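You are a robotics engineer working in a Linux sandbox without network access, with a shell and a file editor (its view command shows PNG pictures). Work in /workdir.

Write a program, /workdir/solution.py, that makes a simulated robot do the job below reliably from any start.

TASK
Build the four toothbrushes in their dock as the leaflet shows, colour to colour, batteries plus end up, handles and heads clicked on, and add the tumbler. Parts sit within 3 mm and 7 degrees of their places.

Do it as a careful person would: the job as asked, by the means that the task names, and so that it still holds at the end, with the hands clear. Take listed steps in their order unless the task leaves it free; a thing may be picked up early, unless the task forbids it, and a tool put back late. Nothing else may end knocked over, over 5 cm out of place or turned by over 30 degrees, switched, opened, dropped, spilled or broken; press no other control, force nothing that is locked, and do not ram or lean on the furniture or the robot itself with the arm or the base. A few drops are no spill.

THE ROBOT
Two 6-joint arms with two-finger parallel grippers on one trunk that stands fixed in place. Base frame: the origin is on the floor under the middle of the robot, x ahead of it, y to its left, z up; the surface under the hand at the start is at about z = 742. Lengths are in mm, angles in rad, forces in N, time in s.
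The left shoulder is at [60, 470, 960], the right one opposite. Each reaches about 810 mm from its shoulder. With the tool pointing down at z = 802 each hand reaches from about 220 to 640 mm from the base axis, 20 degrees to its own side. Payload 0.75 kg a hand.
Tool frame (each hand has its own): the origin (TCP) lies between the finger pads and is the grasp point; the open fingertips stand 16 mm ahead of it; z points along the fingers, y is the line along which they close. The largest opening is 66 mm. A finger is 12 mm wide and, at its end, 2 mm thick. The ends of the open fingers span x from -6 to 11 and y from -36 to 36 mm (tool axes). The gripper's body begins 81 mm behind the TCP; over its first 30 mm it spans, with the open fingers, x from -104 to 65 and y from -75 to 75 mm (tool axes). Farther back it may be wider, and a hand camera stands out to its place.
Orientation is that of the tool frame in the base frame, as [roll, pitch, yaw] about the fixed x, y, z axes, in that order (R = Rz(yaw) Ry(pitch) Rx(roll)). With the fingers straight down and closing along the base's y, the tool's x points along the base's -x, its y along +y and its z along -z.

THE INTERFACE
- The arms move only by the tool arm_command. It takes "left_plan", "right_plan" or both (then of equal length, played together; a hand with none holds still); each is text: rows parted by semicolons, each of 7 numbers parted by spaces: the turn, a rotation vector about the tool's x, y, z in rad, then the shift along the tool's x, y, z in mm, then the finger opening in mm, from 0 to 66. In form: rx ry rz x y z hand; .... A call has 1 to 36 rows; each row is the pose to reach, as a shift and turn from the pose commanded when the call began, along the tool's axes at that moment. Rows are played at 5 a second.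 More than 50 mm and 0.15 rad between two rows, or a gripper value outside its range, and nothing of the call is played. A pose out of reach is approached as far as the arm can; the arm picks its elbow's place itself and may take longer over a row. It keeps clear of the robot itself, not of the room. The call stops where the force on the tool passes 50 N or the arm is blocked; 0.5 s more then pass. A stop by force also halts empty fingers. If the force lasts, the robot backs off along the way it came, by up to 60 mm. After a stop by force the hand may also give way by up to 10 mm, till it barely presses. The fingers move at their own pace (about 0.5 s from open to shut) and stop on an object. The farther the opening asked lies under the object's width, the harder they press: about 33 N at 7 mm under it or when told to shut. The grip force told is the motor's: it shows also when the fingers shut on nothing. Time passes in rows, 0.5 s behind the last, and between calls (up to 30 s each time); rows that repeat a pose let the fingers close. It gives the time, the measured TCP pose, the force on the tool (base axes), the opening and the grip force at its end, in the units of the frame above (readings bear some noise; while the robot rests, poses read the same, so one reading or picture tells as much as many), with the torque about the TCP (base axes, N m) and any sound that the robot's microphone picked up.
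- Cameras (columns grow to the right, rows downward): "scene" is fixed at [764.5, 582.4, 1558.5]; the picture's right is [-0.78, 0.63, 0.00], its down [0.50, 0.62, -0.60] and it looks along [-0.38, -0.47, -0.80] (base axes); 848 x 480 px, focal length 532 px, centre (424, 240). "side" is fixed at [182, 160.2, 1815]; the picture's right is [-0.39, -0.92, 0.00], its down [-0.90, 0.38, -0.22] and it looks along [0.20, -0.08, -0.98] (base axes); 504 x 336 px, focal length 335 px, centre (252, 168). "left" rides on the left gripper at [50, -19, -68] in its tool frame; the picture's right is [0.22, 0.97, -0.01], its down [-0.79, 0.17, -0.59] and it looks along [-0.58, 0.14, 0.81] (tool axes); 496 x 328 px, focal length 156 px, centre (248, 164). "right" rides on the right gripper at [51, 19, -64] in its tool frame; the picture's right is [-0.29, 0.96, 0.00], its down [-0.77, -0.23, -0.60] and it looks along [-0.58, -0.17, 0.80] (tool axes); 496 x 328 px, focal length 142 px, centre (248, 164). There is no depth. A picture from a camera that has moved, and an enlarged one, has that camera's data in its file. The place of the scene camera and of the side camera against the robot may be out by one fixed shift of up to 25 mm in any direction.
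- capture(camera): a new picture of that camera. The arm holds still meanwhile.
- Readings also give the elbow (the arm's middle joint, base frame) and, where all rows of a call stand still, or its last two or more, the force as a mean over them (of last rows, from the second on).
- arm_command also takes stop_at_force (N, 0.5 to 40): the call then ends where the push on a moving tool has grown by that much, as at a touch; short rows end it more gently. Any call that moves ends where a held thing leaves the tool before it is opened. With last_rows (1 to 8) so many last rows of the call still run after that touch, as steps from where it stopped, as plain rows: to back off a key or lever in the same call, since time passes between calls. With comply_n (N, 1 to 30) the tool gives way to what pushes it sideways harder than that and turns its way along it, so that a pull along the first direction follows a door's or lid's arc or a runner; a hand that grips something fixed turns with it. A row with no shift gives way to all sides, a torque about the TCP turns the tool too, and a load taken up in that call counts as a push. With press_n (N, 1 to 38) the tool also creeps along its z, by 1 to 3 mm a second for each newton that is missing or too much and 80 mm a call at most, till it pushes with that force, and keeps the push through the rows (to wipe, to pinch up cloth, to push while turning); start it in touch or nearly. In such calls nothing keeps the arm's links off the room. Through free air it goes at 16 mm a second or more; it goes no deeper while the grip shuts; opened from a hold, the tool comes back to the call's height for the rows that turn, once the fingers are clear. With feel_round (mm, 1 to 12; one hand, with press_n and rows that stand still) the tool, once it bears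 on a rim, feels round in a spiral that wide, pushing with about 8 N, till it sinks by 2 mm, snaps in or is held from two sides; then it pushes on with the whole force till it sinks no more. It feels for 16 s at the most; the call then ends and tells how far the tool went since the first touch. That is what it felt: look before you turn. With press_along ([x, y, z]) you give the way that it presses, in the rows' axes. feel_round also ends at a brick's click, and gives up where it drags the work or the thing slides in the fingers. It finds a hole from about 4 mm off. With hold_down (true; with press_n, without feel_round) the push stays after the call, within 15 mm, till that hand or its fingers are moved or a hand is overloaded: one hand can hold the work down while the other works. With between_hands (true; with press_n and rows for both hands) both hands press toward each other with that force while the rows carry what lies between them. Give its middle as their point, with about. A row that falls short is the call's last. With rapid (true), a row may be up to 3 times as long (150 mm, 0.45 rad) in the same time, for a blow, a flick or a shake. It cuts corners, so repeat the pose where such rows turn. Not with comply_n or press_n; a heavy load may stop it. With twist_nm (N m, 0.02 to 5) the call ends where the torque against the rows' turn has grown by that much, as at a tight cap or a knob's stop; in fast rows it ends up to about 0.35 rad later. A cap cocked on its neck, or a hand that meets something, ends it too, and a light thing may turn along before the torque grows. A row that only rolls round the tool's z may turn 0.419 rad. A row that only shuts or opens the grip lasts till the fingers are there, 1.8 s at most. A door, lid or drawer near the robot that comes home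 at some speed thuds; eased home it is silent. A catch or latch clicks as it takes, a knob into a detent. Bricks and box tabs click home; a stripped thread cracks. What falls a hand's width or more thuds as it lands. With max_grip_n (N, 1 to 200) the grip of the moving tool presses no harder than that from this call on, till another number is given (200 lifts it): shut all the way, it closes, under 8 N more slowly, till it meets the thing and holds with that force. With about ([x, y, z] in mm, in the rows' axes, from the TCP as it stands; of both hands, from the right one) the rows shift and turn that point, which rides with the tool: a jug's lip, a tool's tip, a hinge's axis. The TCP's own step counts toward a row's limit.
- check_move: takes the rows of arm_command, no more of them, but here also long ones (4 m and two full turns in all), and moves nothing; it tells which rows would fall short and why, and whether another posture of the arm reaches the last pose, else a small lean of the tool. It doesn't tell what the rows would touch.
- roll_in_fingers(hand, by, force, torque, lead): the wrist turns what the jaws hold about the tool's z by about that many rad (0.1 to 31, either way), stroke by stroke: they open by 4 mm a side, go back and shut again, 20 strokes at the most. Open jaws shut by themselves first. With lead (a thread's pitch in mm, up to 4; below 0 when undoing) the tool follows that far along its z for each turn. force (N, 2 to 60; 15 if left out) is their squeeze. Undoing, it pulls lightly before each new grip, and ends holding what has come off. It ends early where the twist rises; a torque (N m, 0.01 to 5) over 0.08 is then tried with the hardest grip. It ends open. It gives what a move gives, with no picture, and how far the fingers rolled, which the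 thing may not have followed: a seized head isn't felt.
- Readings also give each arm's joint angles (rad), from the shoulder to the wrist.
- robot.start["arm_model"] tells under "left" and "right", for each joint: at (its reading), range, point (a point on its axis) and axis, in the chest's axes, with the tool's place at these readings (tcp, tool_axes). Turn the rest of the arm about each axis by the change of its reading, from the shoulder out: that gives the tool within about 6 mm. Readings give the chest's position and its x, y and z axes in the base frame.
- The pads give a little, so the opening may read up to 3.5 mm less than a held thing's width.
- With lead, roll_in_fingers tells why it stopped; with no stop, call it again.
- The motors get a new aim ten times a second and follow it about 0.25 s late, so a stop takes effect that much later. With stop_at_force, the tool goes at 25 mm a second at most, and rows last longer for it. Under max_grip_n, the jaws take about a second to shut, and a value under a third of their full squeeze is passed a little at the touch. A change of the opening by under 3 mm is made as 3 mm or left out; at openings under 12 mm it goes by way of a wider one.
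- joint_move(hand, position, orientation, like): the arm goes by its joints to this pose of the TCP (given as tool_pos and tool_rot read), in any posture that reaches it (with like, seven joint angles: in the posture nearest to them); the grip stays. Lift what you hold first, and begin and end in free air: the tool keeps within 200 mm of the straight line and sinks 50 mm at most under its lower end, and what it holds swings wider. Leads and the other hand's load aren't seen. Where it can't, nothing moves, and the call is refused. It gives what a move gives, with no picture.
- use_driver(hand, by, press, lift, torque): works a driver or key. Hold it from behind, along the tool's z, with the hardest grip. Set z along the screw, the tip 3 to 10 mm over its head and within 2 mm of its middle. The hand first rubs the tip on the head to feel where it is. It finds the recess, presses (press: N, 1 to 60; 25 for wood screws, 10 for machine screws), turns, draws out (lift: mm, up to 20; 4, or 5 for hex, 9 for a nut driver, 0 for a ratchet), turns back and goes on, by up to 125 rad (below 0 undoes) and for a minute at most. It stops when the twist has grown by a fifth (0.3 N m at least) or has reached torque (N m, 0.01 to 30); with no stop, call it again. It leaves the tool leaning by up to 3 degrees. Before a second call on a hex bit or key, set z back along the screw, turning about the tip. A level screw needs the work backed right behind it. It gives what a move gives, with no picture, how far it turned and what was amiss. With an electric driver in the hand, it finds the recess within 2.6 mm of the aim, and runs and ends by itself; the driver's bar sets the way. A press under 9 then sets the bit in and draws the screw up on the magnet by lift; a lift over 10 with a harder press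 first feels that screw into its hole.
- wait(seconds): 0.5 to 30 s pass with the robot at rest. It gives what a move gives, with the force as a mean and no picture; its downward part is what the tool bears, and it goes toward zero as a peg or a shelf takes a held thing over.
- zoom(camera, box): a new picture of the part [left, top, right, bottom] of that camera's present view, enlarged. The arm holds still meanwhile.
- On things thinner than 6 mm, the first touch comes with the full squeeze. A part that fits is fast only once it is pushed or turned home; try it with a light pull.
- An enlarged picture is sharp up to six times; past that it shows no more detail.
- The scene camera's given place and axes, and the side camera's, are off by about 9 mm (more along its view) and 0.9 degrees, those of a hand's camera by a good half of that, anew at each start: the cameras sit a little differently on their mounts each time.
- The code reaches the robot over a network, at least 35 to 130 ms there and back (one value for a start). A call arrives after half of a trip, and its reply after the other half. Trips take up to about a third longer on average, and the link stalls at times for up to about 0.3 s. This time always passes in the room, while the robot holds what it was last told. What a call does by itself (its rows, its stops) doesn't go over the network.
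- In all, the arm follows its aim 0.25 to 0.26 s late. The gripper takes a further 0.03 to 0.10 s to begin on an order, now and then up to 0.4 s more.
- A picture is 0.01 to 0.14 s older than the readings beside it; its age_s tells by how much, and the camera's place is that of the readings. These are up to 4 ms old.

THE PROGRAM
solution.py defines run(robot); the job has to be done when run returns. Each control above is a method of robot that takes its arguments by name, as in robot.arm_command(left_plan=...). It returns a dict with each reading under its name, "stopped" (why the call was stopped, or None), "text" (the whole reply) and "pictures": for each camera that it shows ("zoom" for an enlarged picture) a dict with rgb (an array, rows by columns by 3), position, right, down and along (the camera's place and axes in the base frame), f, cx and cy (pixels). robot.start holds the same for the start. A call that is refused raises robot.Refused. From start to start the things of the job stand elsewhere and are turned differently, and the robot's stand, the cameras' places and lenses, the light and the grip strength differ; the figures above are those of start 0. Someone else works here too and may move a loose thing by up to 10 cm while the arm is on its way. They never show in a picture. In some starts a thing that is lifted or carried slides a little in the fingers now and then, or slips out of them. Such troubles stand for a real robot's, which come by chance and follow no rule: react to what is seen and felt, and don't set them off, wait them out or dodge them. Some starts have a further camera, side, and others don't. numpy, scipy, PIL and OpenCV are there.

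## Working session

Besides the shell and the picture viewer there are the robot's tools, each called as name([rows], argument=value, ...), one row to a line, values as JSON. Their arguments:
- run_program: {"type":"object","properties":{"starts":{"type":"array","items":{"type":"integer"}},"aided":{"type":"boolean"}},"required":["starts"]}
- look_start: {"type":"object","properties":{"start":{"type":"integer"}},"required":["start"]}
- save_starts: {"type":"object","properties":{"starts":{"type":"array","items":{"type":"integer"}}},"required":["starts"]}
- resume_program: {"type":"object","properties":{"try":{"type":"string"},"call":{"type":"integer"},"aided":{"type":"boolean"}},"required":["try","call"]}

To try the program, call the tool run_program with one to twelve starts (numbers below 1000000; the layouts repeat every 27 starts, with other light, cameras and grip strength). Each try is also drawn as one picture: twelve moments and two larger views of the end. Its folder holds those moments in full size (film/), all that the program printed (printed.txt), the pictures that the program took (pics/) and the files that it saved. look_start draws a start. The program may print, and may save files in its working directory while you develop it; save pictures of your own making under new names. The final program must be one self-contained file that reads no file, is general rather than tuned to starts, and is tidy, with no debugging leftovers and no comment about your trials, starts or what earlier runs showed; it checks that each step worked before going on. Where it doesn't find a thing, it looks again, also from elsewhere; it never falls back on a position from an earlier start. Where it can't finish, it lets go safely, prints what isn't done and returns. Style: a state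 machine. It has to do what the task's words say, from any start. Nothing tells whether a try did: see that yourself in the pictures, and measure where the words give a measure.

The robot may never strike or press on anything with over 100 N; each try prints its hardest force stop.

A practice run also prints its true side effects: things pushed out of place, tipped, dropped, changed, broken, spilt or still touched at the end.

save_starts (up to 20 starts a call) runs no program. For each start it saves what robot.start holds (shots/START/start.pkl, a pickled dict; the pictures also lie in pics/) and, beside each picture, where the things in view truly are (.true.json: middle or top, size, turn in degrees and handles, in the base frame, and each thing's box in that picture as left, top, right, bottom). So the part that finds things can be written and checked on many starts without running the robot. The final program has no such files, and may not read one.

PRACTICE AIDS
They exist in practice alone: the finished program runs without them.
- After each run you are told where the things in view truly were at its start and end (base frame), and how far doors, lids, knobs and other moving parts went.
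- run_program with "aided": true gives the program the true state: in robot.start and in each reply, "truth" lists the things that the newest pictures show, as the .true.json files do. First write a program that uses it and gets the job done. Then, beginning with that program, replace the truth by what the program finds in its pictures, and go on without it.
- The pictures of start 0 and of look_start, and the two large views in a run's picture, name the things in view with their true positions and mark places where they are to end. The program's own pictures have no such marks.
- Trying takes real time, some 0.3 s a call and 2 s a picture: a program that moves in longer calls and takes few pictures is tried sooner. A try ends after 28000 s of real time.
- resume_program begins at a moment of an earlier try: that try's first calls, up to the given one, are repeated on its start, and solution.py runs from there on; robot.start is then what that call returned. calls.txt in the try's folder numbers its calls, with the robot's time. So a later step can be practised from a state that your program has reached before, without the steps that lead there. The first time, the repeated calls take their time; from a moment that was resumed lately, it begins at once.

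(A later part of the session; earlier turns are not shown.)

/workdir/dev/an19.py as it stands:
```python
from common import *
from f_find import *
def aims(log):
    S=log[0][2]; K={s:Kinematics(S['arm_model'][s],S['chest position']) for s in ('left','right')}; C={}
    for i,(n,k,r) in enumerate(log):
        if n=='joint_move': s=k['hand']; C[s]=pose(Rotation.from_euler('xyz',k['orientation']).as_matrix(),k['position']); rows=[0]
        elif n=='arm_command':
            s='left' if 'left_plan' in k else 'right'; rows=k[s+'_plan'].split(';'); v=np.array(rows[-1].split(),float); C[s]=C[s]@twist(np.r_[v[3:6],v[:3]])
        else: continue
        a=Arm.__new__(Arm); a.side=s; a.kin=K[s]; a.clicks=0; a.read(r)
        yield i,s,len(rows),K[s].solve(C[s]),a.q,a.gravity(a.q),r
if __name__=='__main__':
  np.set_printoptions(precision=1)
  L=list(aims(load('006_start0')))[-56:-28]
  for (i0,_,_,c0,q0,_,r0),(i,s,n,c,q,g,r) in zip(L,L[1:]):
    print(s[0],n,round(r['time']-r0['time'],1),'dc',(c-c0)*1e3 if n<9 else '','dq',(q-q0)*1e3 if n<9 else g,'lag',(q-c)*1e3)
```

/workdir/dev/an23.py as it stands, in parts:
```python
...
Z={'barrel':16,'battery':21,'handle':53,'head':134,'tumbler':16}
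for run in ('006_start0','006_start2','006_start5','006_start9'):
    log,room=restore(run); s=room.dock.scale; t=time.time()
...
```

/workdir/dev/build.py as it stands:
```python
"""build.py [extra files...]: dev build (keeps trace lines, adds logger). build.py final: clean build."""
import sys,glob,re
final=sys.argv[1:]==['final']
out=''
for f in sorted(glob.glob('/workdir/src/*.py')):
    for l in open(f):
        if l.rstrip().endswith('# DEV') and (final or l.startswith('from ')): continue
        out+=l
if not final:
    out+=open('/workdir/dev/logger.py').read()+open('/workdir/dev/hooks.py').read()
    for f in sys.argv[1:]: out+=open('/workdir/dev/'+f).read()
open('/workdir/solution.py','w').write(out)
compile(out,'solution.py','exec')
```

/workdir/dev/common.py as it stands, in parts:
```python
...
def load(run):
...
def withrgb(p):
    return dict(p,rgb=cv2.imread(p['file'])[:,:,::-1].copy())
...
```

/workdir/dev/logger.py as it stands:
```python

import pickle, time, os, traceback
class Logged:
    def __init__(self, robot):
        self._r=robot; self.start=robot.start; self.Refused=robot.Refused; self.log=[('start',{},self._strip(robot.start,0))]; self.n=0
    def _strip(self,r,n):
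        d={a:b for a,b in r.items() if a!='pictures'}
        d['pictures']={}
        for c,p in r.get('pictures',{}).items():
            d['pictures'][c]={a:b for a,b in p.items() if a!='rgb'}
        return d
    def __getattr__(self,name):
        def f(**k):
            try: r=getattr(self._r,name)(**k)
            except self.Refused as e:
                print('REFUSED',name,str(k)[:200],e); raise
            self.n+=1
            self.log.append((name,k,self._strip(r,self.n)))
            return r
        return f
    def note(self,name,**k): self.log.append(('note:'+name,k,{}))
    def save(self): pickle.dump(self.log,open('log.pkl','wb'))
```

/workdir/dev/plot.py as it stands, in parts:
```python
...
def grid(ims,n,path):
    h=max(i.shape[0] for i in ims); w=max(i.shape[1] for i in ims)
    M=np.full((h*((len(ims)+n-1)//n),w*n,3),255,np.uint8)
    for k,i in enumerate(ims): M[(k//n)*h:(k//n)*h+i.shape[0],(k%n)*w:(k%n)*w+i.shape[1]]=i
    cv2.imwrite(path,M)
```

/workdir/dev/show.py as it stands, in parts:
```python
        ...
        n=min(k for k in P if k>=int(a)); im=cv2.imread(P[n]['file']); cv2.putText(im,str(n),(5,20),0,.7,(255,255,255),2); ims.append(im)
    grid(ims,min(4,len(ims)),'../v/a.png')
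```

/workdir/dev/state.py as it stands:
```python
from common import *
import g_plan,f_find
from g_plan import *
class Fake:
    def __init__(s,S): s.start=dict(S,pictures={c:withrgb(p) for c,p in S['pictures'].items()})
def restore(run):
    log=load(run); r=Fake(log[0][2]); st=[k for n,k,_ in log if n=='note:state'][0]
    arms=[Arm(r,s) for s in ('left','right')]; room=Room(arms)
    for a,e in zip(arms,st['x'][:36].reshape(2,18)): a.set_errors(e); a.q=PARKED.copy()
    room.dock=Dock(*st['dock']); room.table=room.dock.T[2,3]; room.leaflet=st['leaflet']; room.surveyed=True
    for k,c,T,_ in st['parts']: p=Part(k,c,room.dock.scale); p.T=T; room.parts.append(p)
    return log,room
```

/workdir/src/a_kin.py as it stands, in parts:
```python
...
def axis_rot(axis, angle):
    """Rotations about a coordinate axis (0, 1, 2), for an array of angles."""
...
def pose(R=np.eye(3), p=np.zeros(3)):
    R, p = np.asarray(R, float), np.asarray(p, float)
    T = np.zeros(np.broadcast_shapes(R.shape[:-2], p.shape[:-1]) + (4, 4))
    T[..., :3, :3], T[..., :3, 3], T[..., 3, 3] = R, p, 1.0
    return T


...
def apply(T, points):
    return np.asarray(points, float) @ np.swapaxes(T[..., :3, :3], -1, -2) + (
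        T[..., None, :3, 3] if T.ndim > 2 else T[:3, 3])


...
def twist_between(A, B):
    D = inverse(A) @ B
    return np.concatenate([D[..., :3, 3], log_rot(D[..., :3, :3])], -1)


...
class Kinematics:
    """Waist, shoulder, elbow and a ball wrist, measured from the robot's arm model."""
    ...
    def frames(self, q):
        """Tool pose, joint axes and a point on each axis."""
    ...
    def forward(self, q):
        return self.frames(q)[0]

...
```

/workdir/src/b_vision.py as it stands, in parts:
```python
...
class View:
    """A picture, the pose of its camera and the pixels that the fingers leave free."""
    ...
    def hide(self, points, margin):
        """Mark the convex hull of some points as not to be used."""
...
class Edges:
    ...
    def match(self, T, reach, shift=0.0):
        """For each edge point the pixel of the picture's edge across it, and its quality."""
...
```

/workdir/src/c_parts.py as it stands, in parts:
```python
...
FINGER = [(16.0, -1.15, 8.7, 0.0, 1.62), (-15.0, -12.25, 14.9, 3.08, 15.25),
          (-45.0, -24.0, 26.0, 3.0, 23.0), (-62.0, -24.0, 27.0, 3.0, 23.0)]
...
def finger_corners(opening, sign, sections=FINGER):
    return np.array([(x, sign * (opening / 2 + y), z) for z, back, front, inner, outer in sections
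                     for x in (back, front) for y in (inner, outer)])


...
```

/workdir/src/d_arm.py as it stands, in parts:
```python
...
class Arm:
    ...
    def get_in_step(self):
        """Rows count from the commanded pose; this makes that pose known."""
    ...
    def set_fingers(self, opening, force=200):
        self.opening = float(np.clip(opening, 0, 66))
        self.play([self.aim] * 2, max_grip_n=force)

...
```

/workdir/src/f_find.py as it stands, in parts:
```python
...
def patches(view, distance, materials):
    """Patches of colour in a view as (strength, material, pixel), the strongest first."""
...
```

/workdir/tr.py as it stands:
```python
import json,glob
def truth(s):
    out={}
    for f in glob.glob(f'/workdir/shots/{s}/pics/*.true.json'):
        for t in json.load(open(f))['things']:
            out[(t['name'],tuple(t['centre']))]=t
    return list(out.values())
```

View /workdir/v/a.png

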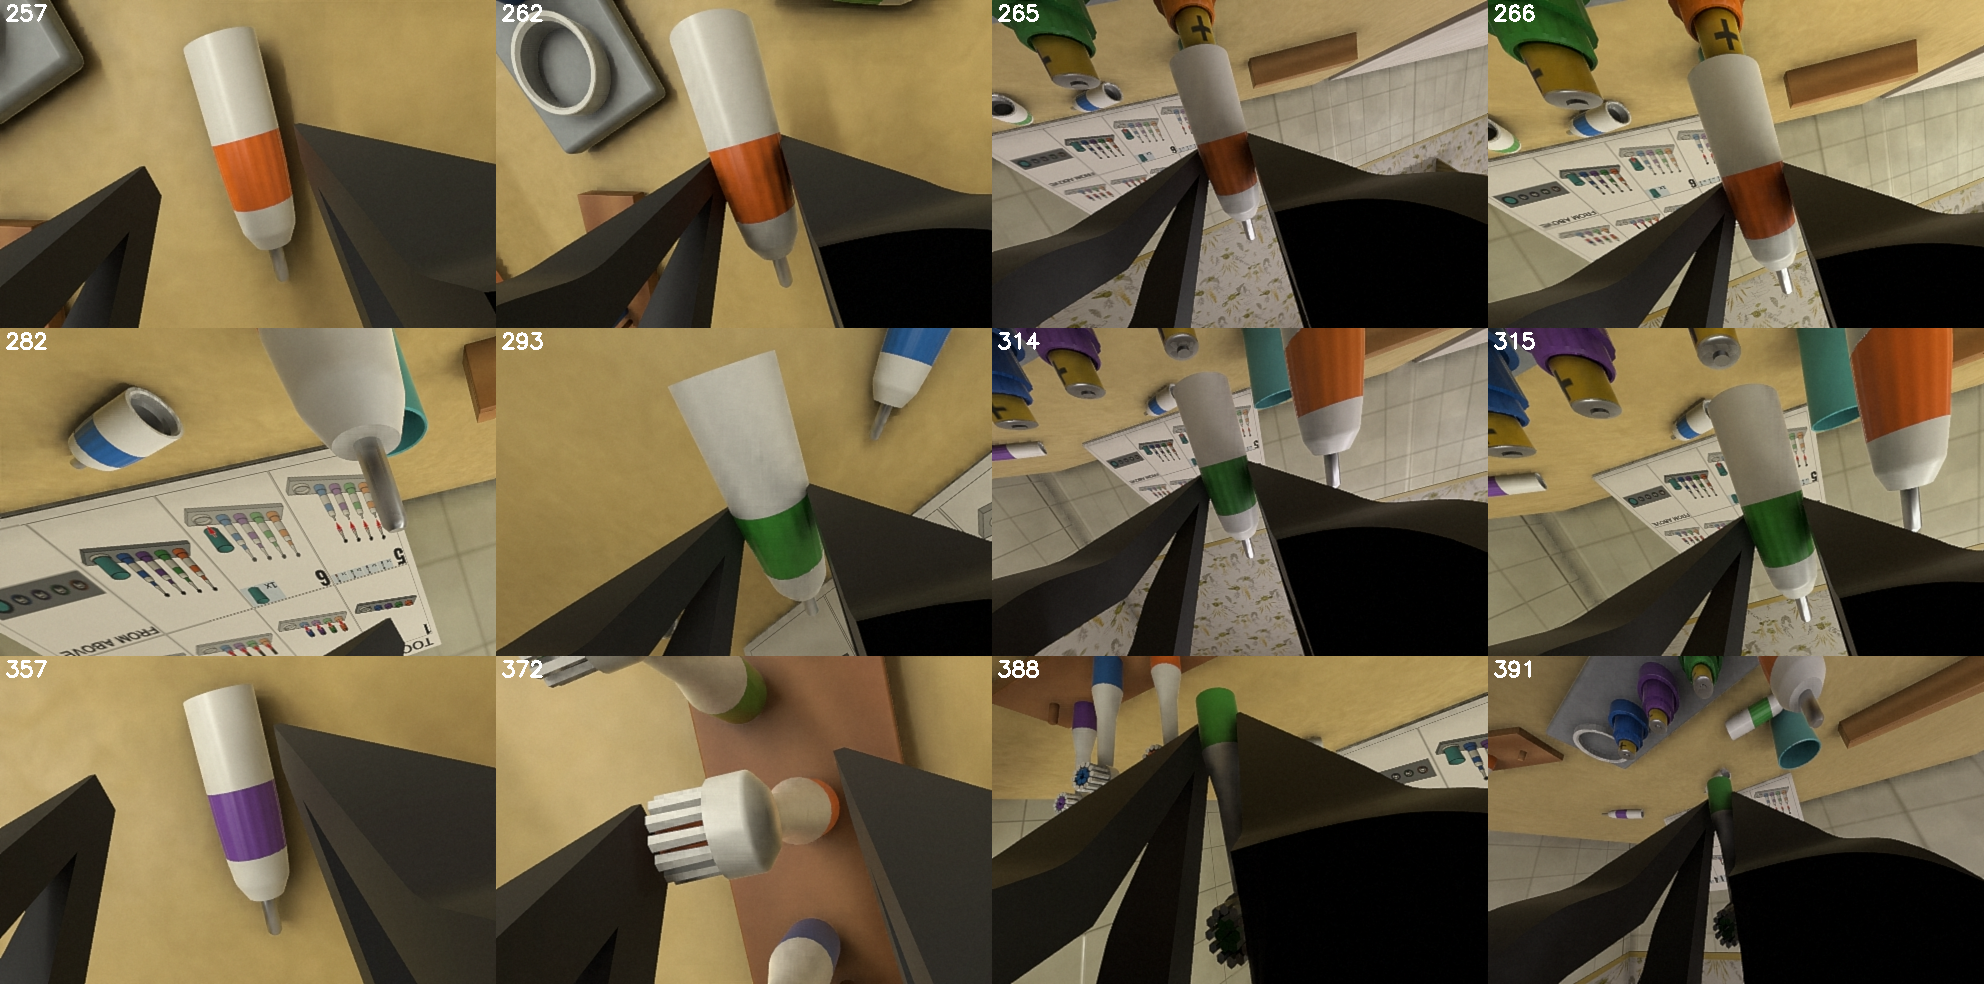

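```bash
cd /workdir/dev; cat > an24.py <<'E'
from an19 import *
import collections
for run in ('010_start0','010_start9'):
    log=load(run); C=collections.Counter()
    for n,k,r in log:
        for l in r.get('text','').split('\n'):
            if n in ('arm_command','joint_move') and not re.match('(left|right)_(tool|ft|wrist|finger|grasp|joint|elbow)|time|chest|(left|right) joints allow',l): C[re.sub(r'-?[\d.]+','#',l)]+=1
    print(C)
    P=[(k,log[i-1][2]) for i,(n,k,r) in enumerate(log) if n=='note:push']
    for k,r in P[:8]: print((k['lag']*1e3).round(),k['tau'],r['time'],r.get('heard'),r.get('right_mean force'))
E
python an24.py
```

```text
Counter({'stops so far: #, the hardest at # N': 77, 'left_mean force: [#, #, #]': 76, 'right_mean force: [#, #, #]': 76, "right hand out of reach, approached as far as the arm can: row # (row #: the arm would meet the robot's body; short by # mm and # rad)": 5, 'heard: snap': 1, 'heard: thud': 1, 'stopped in row # (right hand): the held thing left the tool; the commanded pose is now the measured one': 1, 'stopped in row # (right hand): the force on the tool passed its limit at # N (the readings are from after the stop); the commanded pose is now the measured one': 1})
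[  0.  -2.  -4. -10.   6.   2.] [-0.45 -5.11 -1.98 -0.71  1.26 -0.02] 417.3 None [-0.56, -4.59, 9.51]
[ -1.  -9.  -8. -17.   6.   1.] [ 0.58 -7.66 -4.92 -1.59  1.05  0.04] 418.9 None [0.03, 2.12, 12.1]
[ -1. -18. -15. -19.  10.  -0.] [-0.17 -9.97 -5.37 -1.9   1.82 -0.07] 420.6 None [0.53, -1.0, 16.38]
[ -1. -28. -17. -33.  14.   1.] [ -0.81 -12.9   -6.83  -2.44   2.65  -0.14] 422.2 None [-0.02, 0.39, 20.6]
[ -1. -37. -23. -38.  19.   6.] [  0.26 -14.56  -8.54  -2.76   2.39   0.02] 423.9 None [0.63, 1.73, 23.61]
[ -2. -46. -30. -42.  20.   1.] [ -0.25 -15.85  -9.05  -3.01   2.89  -0.01] 425.1 snap None
[ -2. -55. -36. -48.  25.   1.] [  0.27 -16.25  -9.38  -3.17   2.77  -0.06] 426.2 None None
[ -2. -64. -42. -55.  30.   2.] [  0.4  -15.79  -9.07  -3.04   2.7   -0.03] 427.0 None None
Counter({'left_mean force: [#, #, #]': 53, 'right_mean force: [#, #, #]': 53, 'stops so far: #, the hardest at # N': 33, "right hand out of reach, approached as far as the arm can: row # (row #: the arm would meet the robot's body; short by # mm and # rad)": 4, 'stopped in row # (right hand): the held thing left the tool; the commanded pose is now the measured one': 2, 'heard: thud': 1, 'heard: snap': 1, 'stopped in row # (right hand): the force on the tool passed its limit at # N (the readings are from after the stop); the commanded pose is now the measured one': 1})
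[  3.  -5.  -1. -10.   4.   2.] [ 0.12 -3.99 -2.05 -1.03  0.91 -0.04] 435.9 None [-0.02, -0.35, 8.32]
[  3. -11.  -5. -15.  10.  -3.] [-0.9  -6.61 -2.77 -1.4   1.89 -0.03] 437.5 None [-0.29, -3.26, 13.2]
[  3. -18. -11. -23.  14.  -0.] [ 0.13 -9.5  -4.89 -2.17  2.15  0.  ] 439.1 snap [-1.09, -0.75, 17.13]
[  3. -26. -16. -31.  19.  -0.] [  0.43 -12.02  -6.54  -2.97   2.42   0.02] 440.7 None [-0.11, 0.91, 19.79]
[  3. -35. -21. -39.  25.  -0.] [  0.7  -13.09  -7.29  -3.21   2.49   0.08] 441.9 None None
[  2. -43. -26. -46.  30.  -0.] [  0.79 -12.87  -6.96  -3.11   2.53   0.  ] 442.9 None None
[  2. -51. -31. -54.  35.  -1.] [  0.62 -13.    -7.19  -3.18   2.49   0.06] 443.9 None None
[  2. -60. -36. -62.  41.  -1.] [  0.83 -12.97  -7.09  -3.12   2.5    0.08] 444.9 None None
```

```bash
cd /workdir/dev; cat > an25.py <<'E'
from an19 import *
for run in ('010_start0','010_start9'):
    log=load(run); S=log[0][2]; K=Kinematics(S['arm_model']['right'],S['chest position'])
    for i,s,n,c,q,g,r in aims(log):
        if 'out of reach' in r['text']:
            T,ax,pt=K.frames(c); print([l for l in r['text'].split('\n') if 'reach' in l],c,'tcp',T[:3,3],'wrist',pt[3],'elbow',pt[2],'cam',apply(T,[57,21,-76]),'block',apply(T,[-110,0,-120])); break
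E
python an25.py; cat > exp6.py <<'E'
def main(robot):
    a=Arm(robot,'right'); a.get_in_step(); a.set_fingers(20); C=a.kin.forward(a.aim)
    def chk(Ts):
        st=twist_between(C,np.array(Ts)); r=robot.check_move(right_plan='; '.join("%.6f %.6f %.6f %.3f %.3f %.3f 20"%(*s[3:],*s[:3]) for s in st)); return r['text']
    R=axis_rot(1,np.pi); first=True
    for y in (0,-250):
        o=''
        for x in (150,180,200,220,240,260,280,300,330):
            zs=np.arange(900,549,-10); t=chk([pose(R,[x,y,z]) for z in zs])
            if first: print(t[:500]); first=False
            m=re.search(r'rows? (\d+)',t); o+=f' {x}:{zs[int(m.group(1))-1] if m and "body" in t else None}'
        print(y,o)
E
cd ..; python dev/build.py exp6.py
```

```text
["right hand out of reach, approached as far as the arm can: row 3 (row 3: the arm would meet the robot's body; short by 3.0 mm and 0.0 rad)"] [ 1.36  0.91  1.44 -1.61  0.79  2.17] tcp [324.61  77.77 793.4 ] wrist [164.22   5.61 888.04] elbow [ 118.4  -203.48 1098.17] cam [230.75  56.8  778.72] block [274.49  58.62 947.09]
["right hand out of reach, approached as far as the arm can: row 3 (row 3: the arm would meet the robot's body; short by 5.0 mm and 0.017 rad)"] [ 1.39  0.9   1.45 -1.5   1.06  2.18] tcp [327.35  35.95 812.34] wrist [145.51   7.31 889.84] elbow [ 107.88 -202.74 1100.72] cam [233.21  37.3  787.82] block [258.62  34.77 959.91]
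```

run_program(starts=[0], aided=true)

```text
start 0: the program ran to its end; ended at 5 s after 20 calls; force stops 0; side effects: none; picture: runs/011_start0/film.png
truly, at the start (base frame, mm): toothbrush dock middle [366.0, -22.0, 759.0], turned -81.0 degrees; orange battery barrel middle [258.0, 176.0, 764.0], turned 24.0 degrees; battery middle [618.0, 312.0, 768.0], turned -140.0 degrees; green battery barrel middle [312.0, 230.0, 764.0], turned -35.0 degrees; battery middle [366.0, 389.0, 768.0], turned 170.0 degrees; purple battery barrel middle [237.0, 447.0, 764.0], turned 21.0 degrees; battery middle [479.0, 9.0, 768.0], turned -65.0 degrees; blue battery barrel middle [570.0, 445.0, 764.0], turned 138.0 degrees; battery middle [398.0, 266.0, 768.0], turned 128.0 degrees; rinsing tumbler middle [474.0, 111.0, 780.0], turned 51.0 degrees; orange motor handle middle [484.0, -225.0, 754.0], turned -170.0 degrees; orange brush head middle [331.0, -275.0, 791.0], turned -109.0 degrees; green motor handle middle [560.0, -149.0, 754.0], turned -104.0 degrees; green brush head middle [330.0, -243.0, 791.0], turned -104.0 degrees; purple motor handle middle [555.0, -352.0, 754.0], turned 158.0 degrees; purple brush head middle [317.0, -355.0, 791.0], turned -110.0 degrees
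truly, at the end (base frame, mm): toothbrush dock middle [366.0, -22.0, 759.0], turned -81.0 degrees; orange battery barrel middle [258.0, 176.0, 764.0], turned 24.0 degrees; battery middle [618.0, 312.0, 768.0], turned -140.0 degrees; green battery barrel middle [312.0, 230.0, 764.0], turned -35.0 degrees; battery middle [366.0, 389.0, 768.0], turned 170.0 degrees; purple battery barrel middle [237.0, 447.0, 764.0], turned 21.0 degrees; battery middle [479.0, 9.0, 768.0], turned -65.0 degrees; blue battery barrel middle [570.0, 445.0, 764.0], turned 138.0 degrees; battery middle [398.0, 266.0, 768.0], turned 128.0 degrees; rinsing tumbler middle [474.0, 111.0, 780.0], turned 51.0 degrees; orange motor handle middle [484.0, -225.0, 754.0], turned -170.0 degrees; orange brush head middle [331.0, -275.0, 791.0], turned -109.0 degrees; green motor handle middle [560.0, -149.0, 754.0], turned -104.0 degrees; green brush head middle [330.0, -243.0, 791.0], turned -104.0 degrees; purple motor handle middle [555.0, -352.0, 754.0], turned 158.0 degrees; purple brush head middle [317.0, -355.0, 791.0], turned -110.0 degrees
right hand would fall short: row 6, 7, 8, 9, 10, 11, 12, 13, 14, 15, 16, 17, 18, 19, 20, 21, 22, 23, 24, 25, 26, 27, 28, 29, 30, 31, 32, 33, 34, 35, 36 (row 6: the arm would meet the robot's body; short by 4.0 mm and 0.0 rad; no clear posture reaches the last pose from here)
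0  150:850 180:850 200:790 220:760 240:750 260:None 280:None 300:None 330:None
-250  150:850 180:850 200:790 220:760 240:750 260:None 280:None 300:None 330:None
```

```bash
cd /workdir/dev; cat >> state.py <<'E'
def views(log):
    out={}
    for i,(n,k,r) in enumerate(log):
        if n=='note:view':
            p=list(log[i-1][2]['pictures'].values())[0]; out[k['n']]=(p,k)
    return out
def mkview(p,k):
    v=View(withrgb(p),k['T'],k['balance'])
    for sign in (-1,1):
        for first in (0,1): v.hide(apply(k['tool'],finger_corners(k['gap'],sign,FINGER[first:2+2*first])),1.5+v.f/120)
    v.n=k['n']; return v
def bgr(v): return np.clip(v.rgb[:,:,::-1],0,255).astype('u1').copy()
E
cat > an26.py <<'E'
from state import *
from tr import truth
ims=[]; COLS=[(0,128,255),(0,255,0),(255,0,255),(255,100,0),(255,255,0),0,0,(0,0,0)]
for run,sel in (('006_start2',(0,3,4,7)),('006_start9',(0,3,5,7)),('006_start5',(0,3)),('006_start0',(3,7))):
    log,room=restore(run); V=views(log); W=[]; prev=None
    for n,(p,k) in V.items():
        if n>51 and (prev is None or abs(k['T']-prev).max()>1): W.append(n)
        prev=k['T']
    for j in sel:
        v=mkview(*V[W[j]]); im=bgr(v)
        for s,m,px in patches(v,320,[0,1,2,3,4,7]): cv2.circle(im,tuple(px.astype(int)),9,COLS[m],1); cv2.putText(im,'%d'%(s*100),tuple(px.astype(int)+9),0,.35,(255,255,255))
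        cv2.putText(im,f'{run} {W[j]}',(5,320),0,.5,(255,255,255)); ims.append(im)
grid(ims,4,'../v/a.png')
D=[]
for s in range(14):
    for t in truth(s):
        d=min(np.hypot(t['centre'][0]-60,t['centre'][1]-y) for y in (470,-470)); D.append((round(d),t['name'].split()[-1],s,t['centre'][:2]))
print(sorted(D)[::-1][:12])
E
python an26.py; grep "scan [0-4]" ../runs/006_start9/trace.txt | head -32 | cut -c1-130 | tr -d "'"
```

```text
[(739, 'handle', 13, [641.0, -13.0]), (686, 'battery', 1, [563.0, -4.0]), (678, 'handle', 5, [576.0, -30.0]), (665, 'tumbler', 12, [551.0, -22.0]), (665, 'handle', 2, [535.0, 5.0]), (660, 'tumbler', 8, [555.0, -33.0]), (656, 'handle', 12, [700.0, -327.0]), (655, 'tumbler', 10, [533.0, 17.0]), (645, 'barrel', 9, [667.0, 251.0]), (637, 'handle', 3, [539.0, -50.0]), (634, 'tumbler', 13, [607.0, 150.0]), (630, 'tumbler', 9, [519.0, 39.0])]
[54] scan 2 [428. 166. 763.] [(barrel, 0.96, 0.96), (handle, 0.04, 0.18), (head, 0.0, None)]
[55] scan 3 [513. 197. 763.] [(barrel, 0.88, 0.88), (handle, 0.07, 0.21), (head, 0.0, None)]
[58] scan 2 [455. -43. 763.] [(handle, 0.92, 0.92), (head, 0.0, None)]
[59] scan 4 [557.   7. 763.] [(tumbler, 0.98, 0.98)]
[66] scan 0 [498. 326. 763.] [(barrel, 0.29, 0.29), (handle, 0.0, None), (head, 0.0, None)]
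[70] scan 0 [685. 255. 763.] [(barrel, 0.94, 0.94), (handle, 0.0, None), (head, 0.0, None)]
[82] scan 1 [315. 305. 763.] [(barrel, 0.85, 0.85), (handle, 0.0, None), (head, 0.0, None)]
[93] scan 0 [499. 319. 763.] [(handle, 0.0, None), (head, 0.0, None)]
[96] scan 0 [464. 354. 763.] [(handle, 0.0, None), (head, 0.0, None)]
[103] scan 3 [ 517. -188.  763.] [(handle, 0.96, 0.96), (head, 0.09, 0.23)]
[104] scan 1 [ 267. -358.  763.] [(handle, 0.0, None), (head, 0.0, None)]
[123] scan 0 [ 273. -368.  763.] [(handle, 0.0, None), (head, 0.0, None)]
[125] scan 0 [ 272. -355.  763.] [(handle, 0.0, None), (head, 0.0, None)]
[127] scan 0 [ 252. -192.  763.] [(handle, 0.0, None), (head, 0.0, None)]
[130] scan 0 [ 472. -310.  763.] [(handle, 0.95, 0.95), (head, 0.0, None)]
[142] scan 1 [ 354. -415.  763.] [(handle, 0.93, 0.93), (head, 0.36, 0.36)]
[143] scan 1 [ 265. -364.  763.] [(head, 0.99, 0.99)]
[157] scan 0 [ 276. -384.  763.] [(head, 0.0, None)]
```

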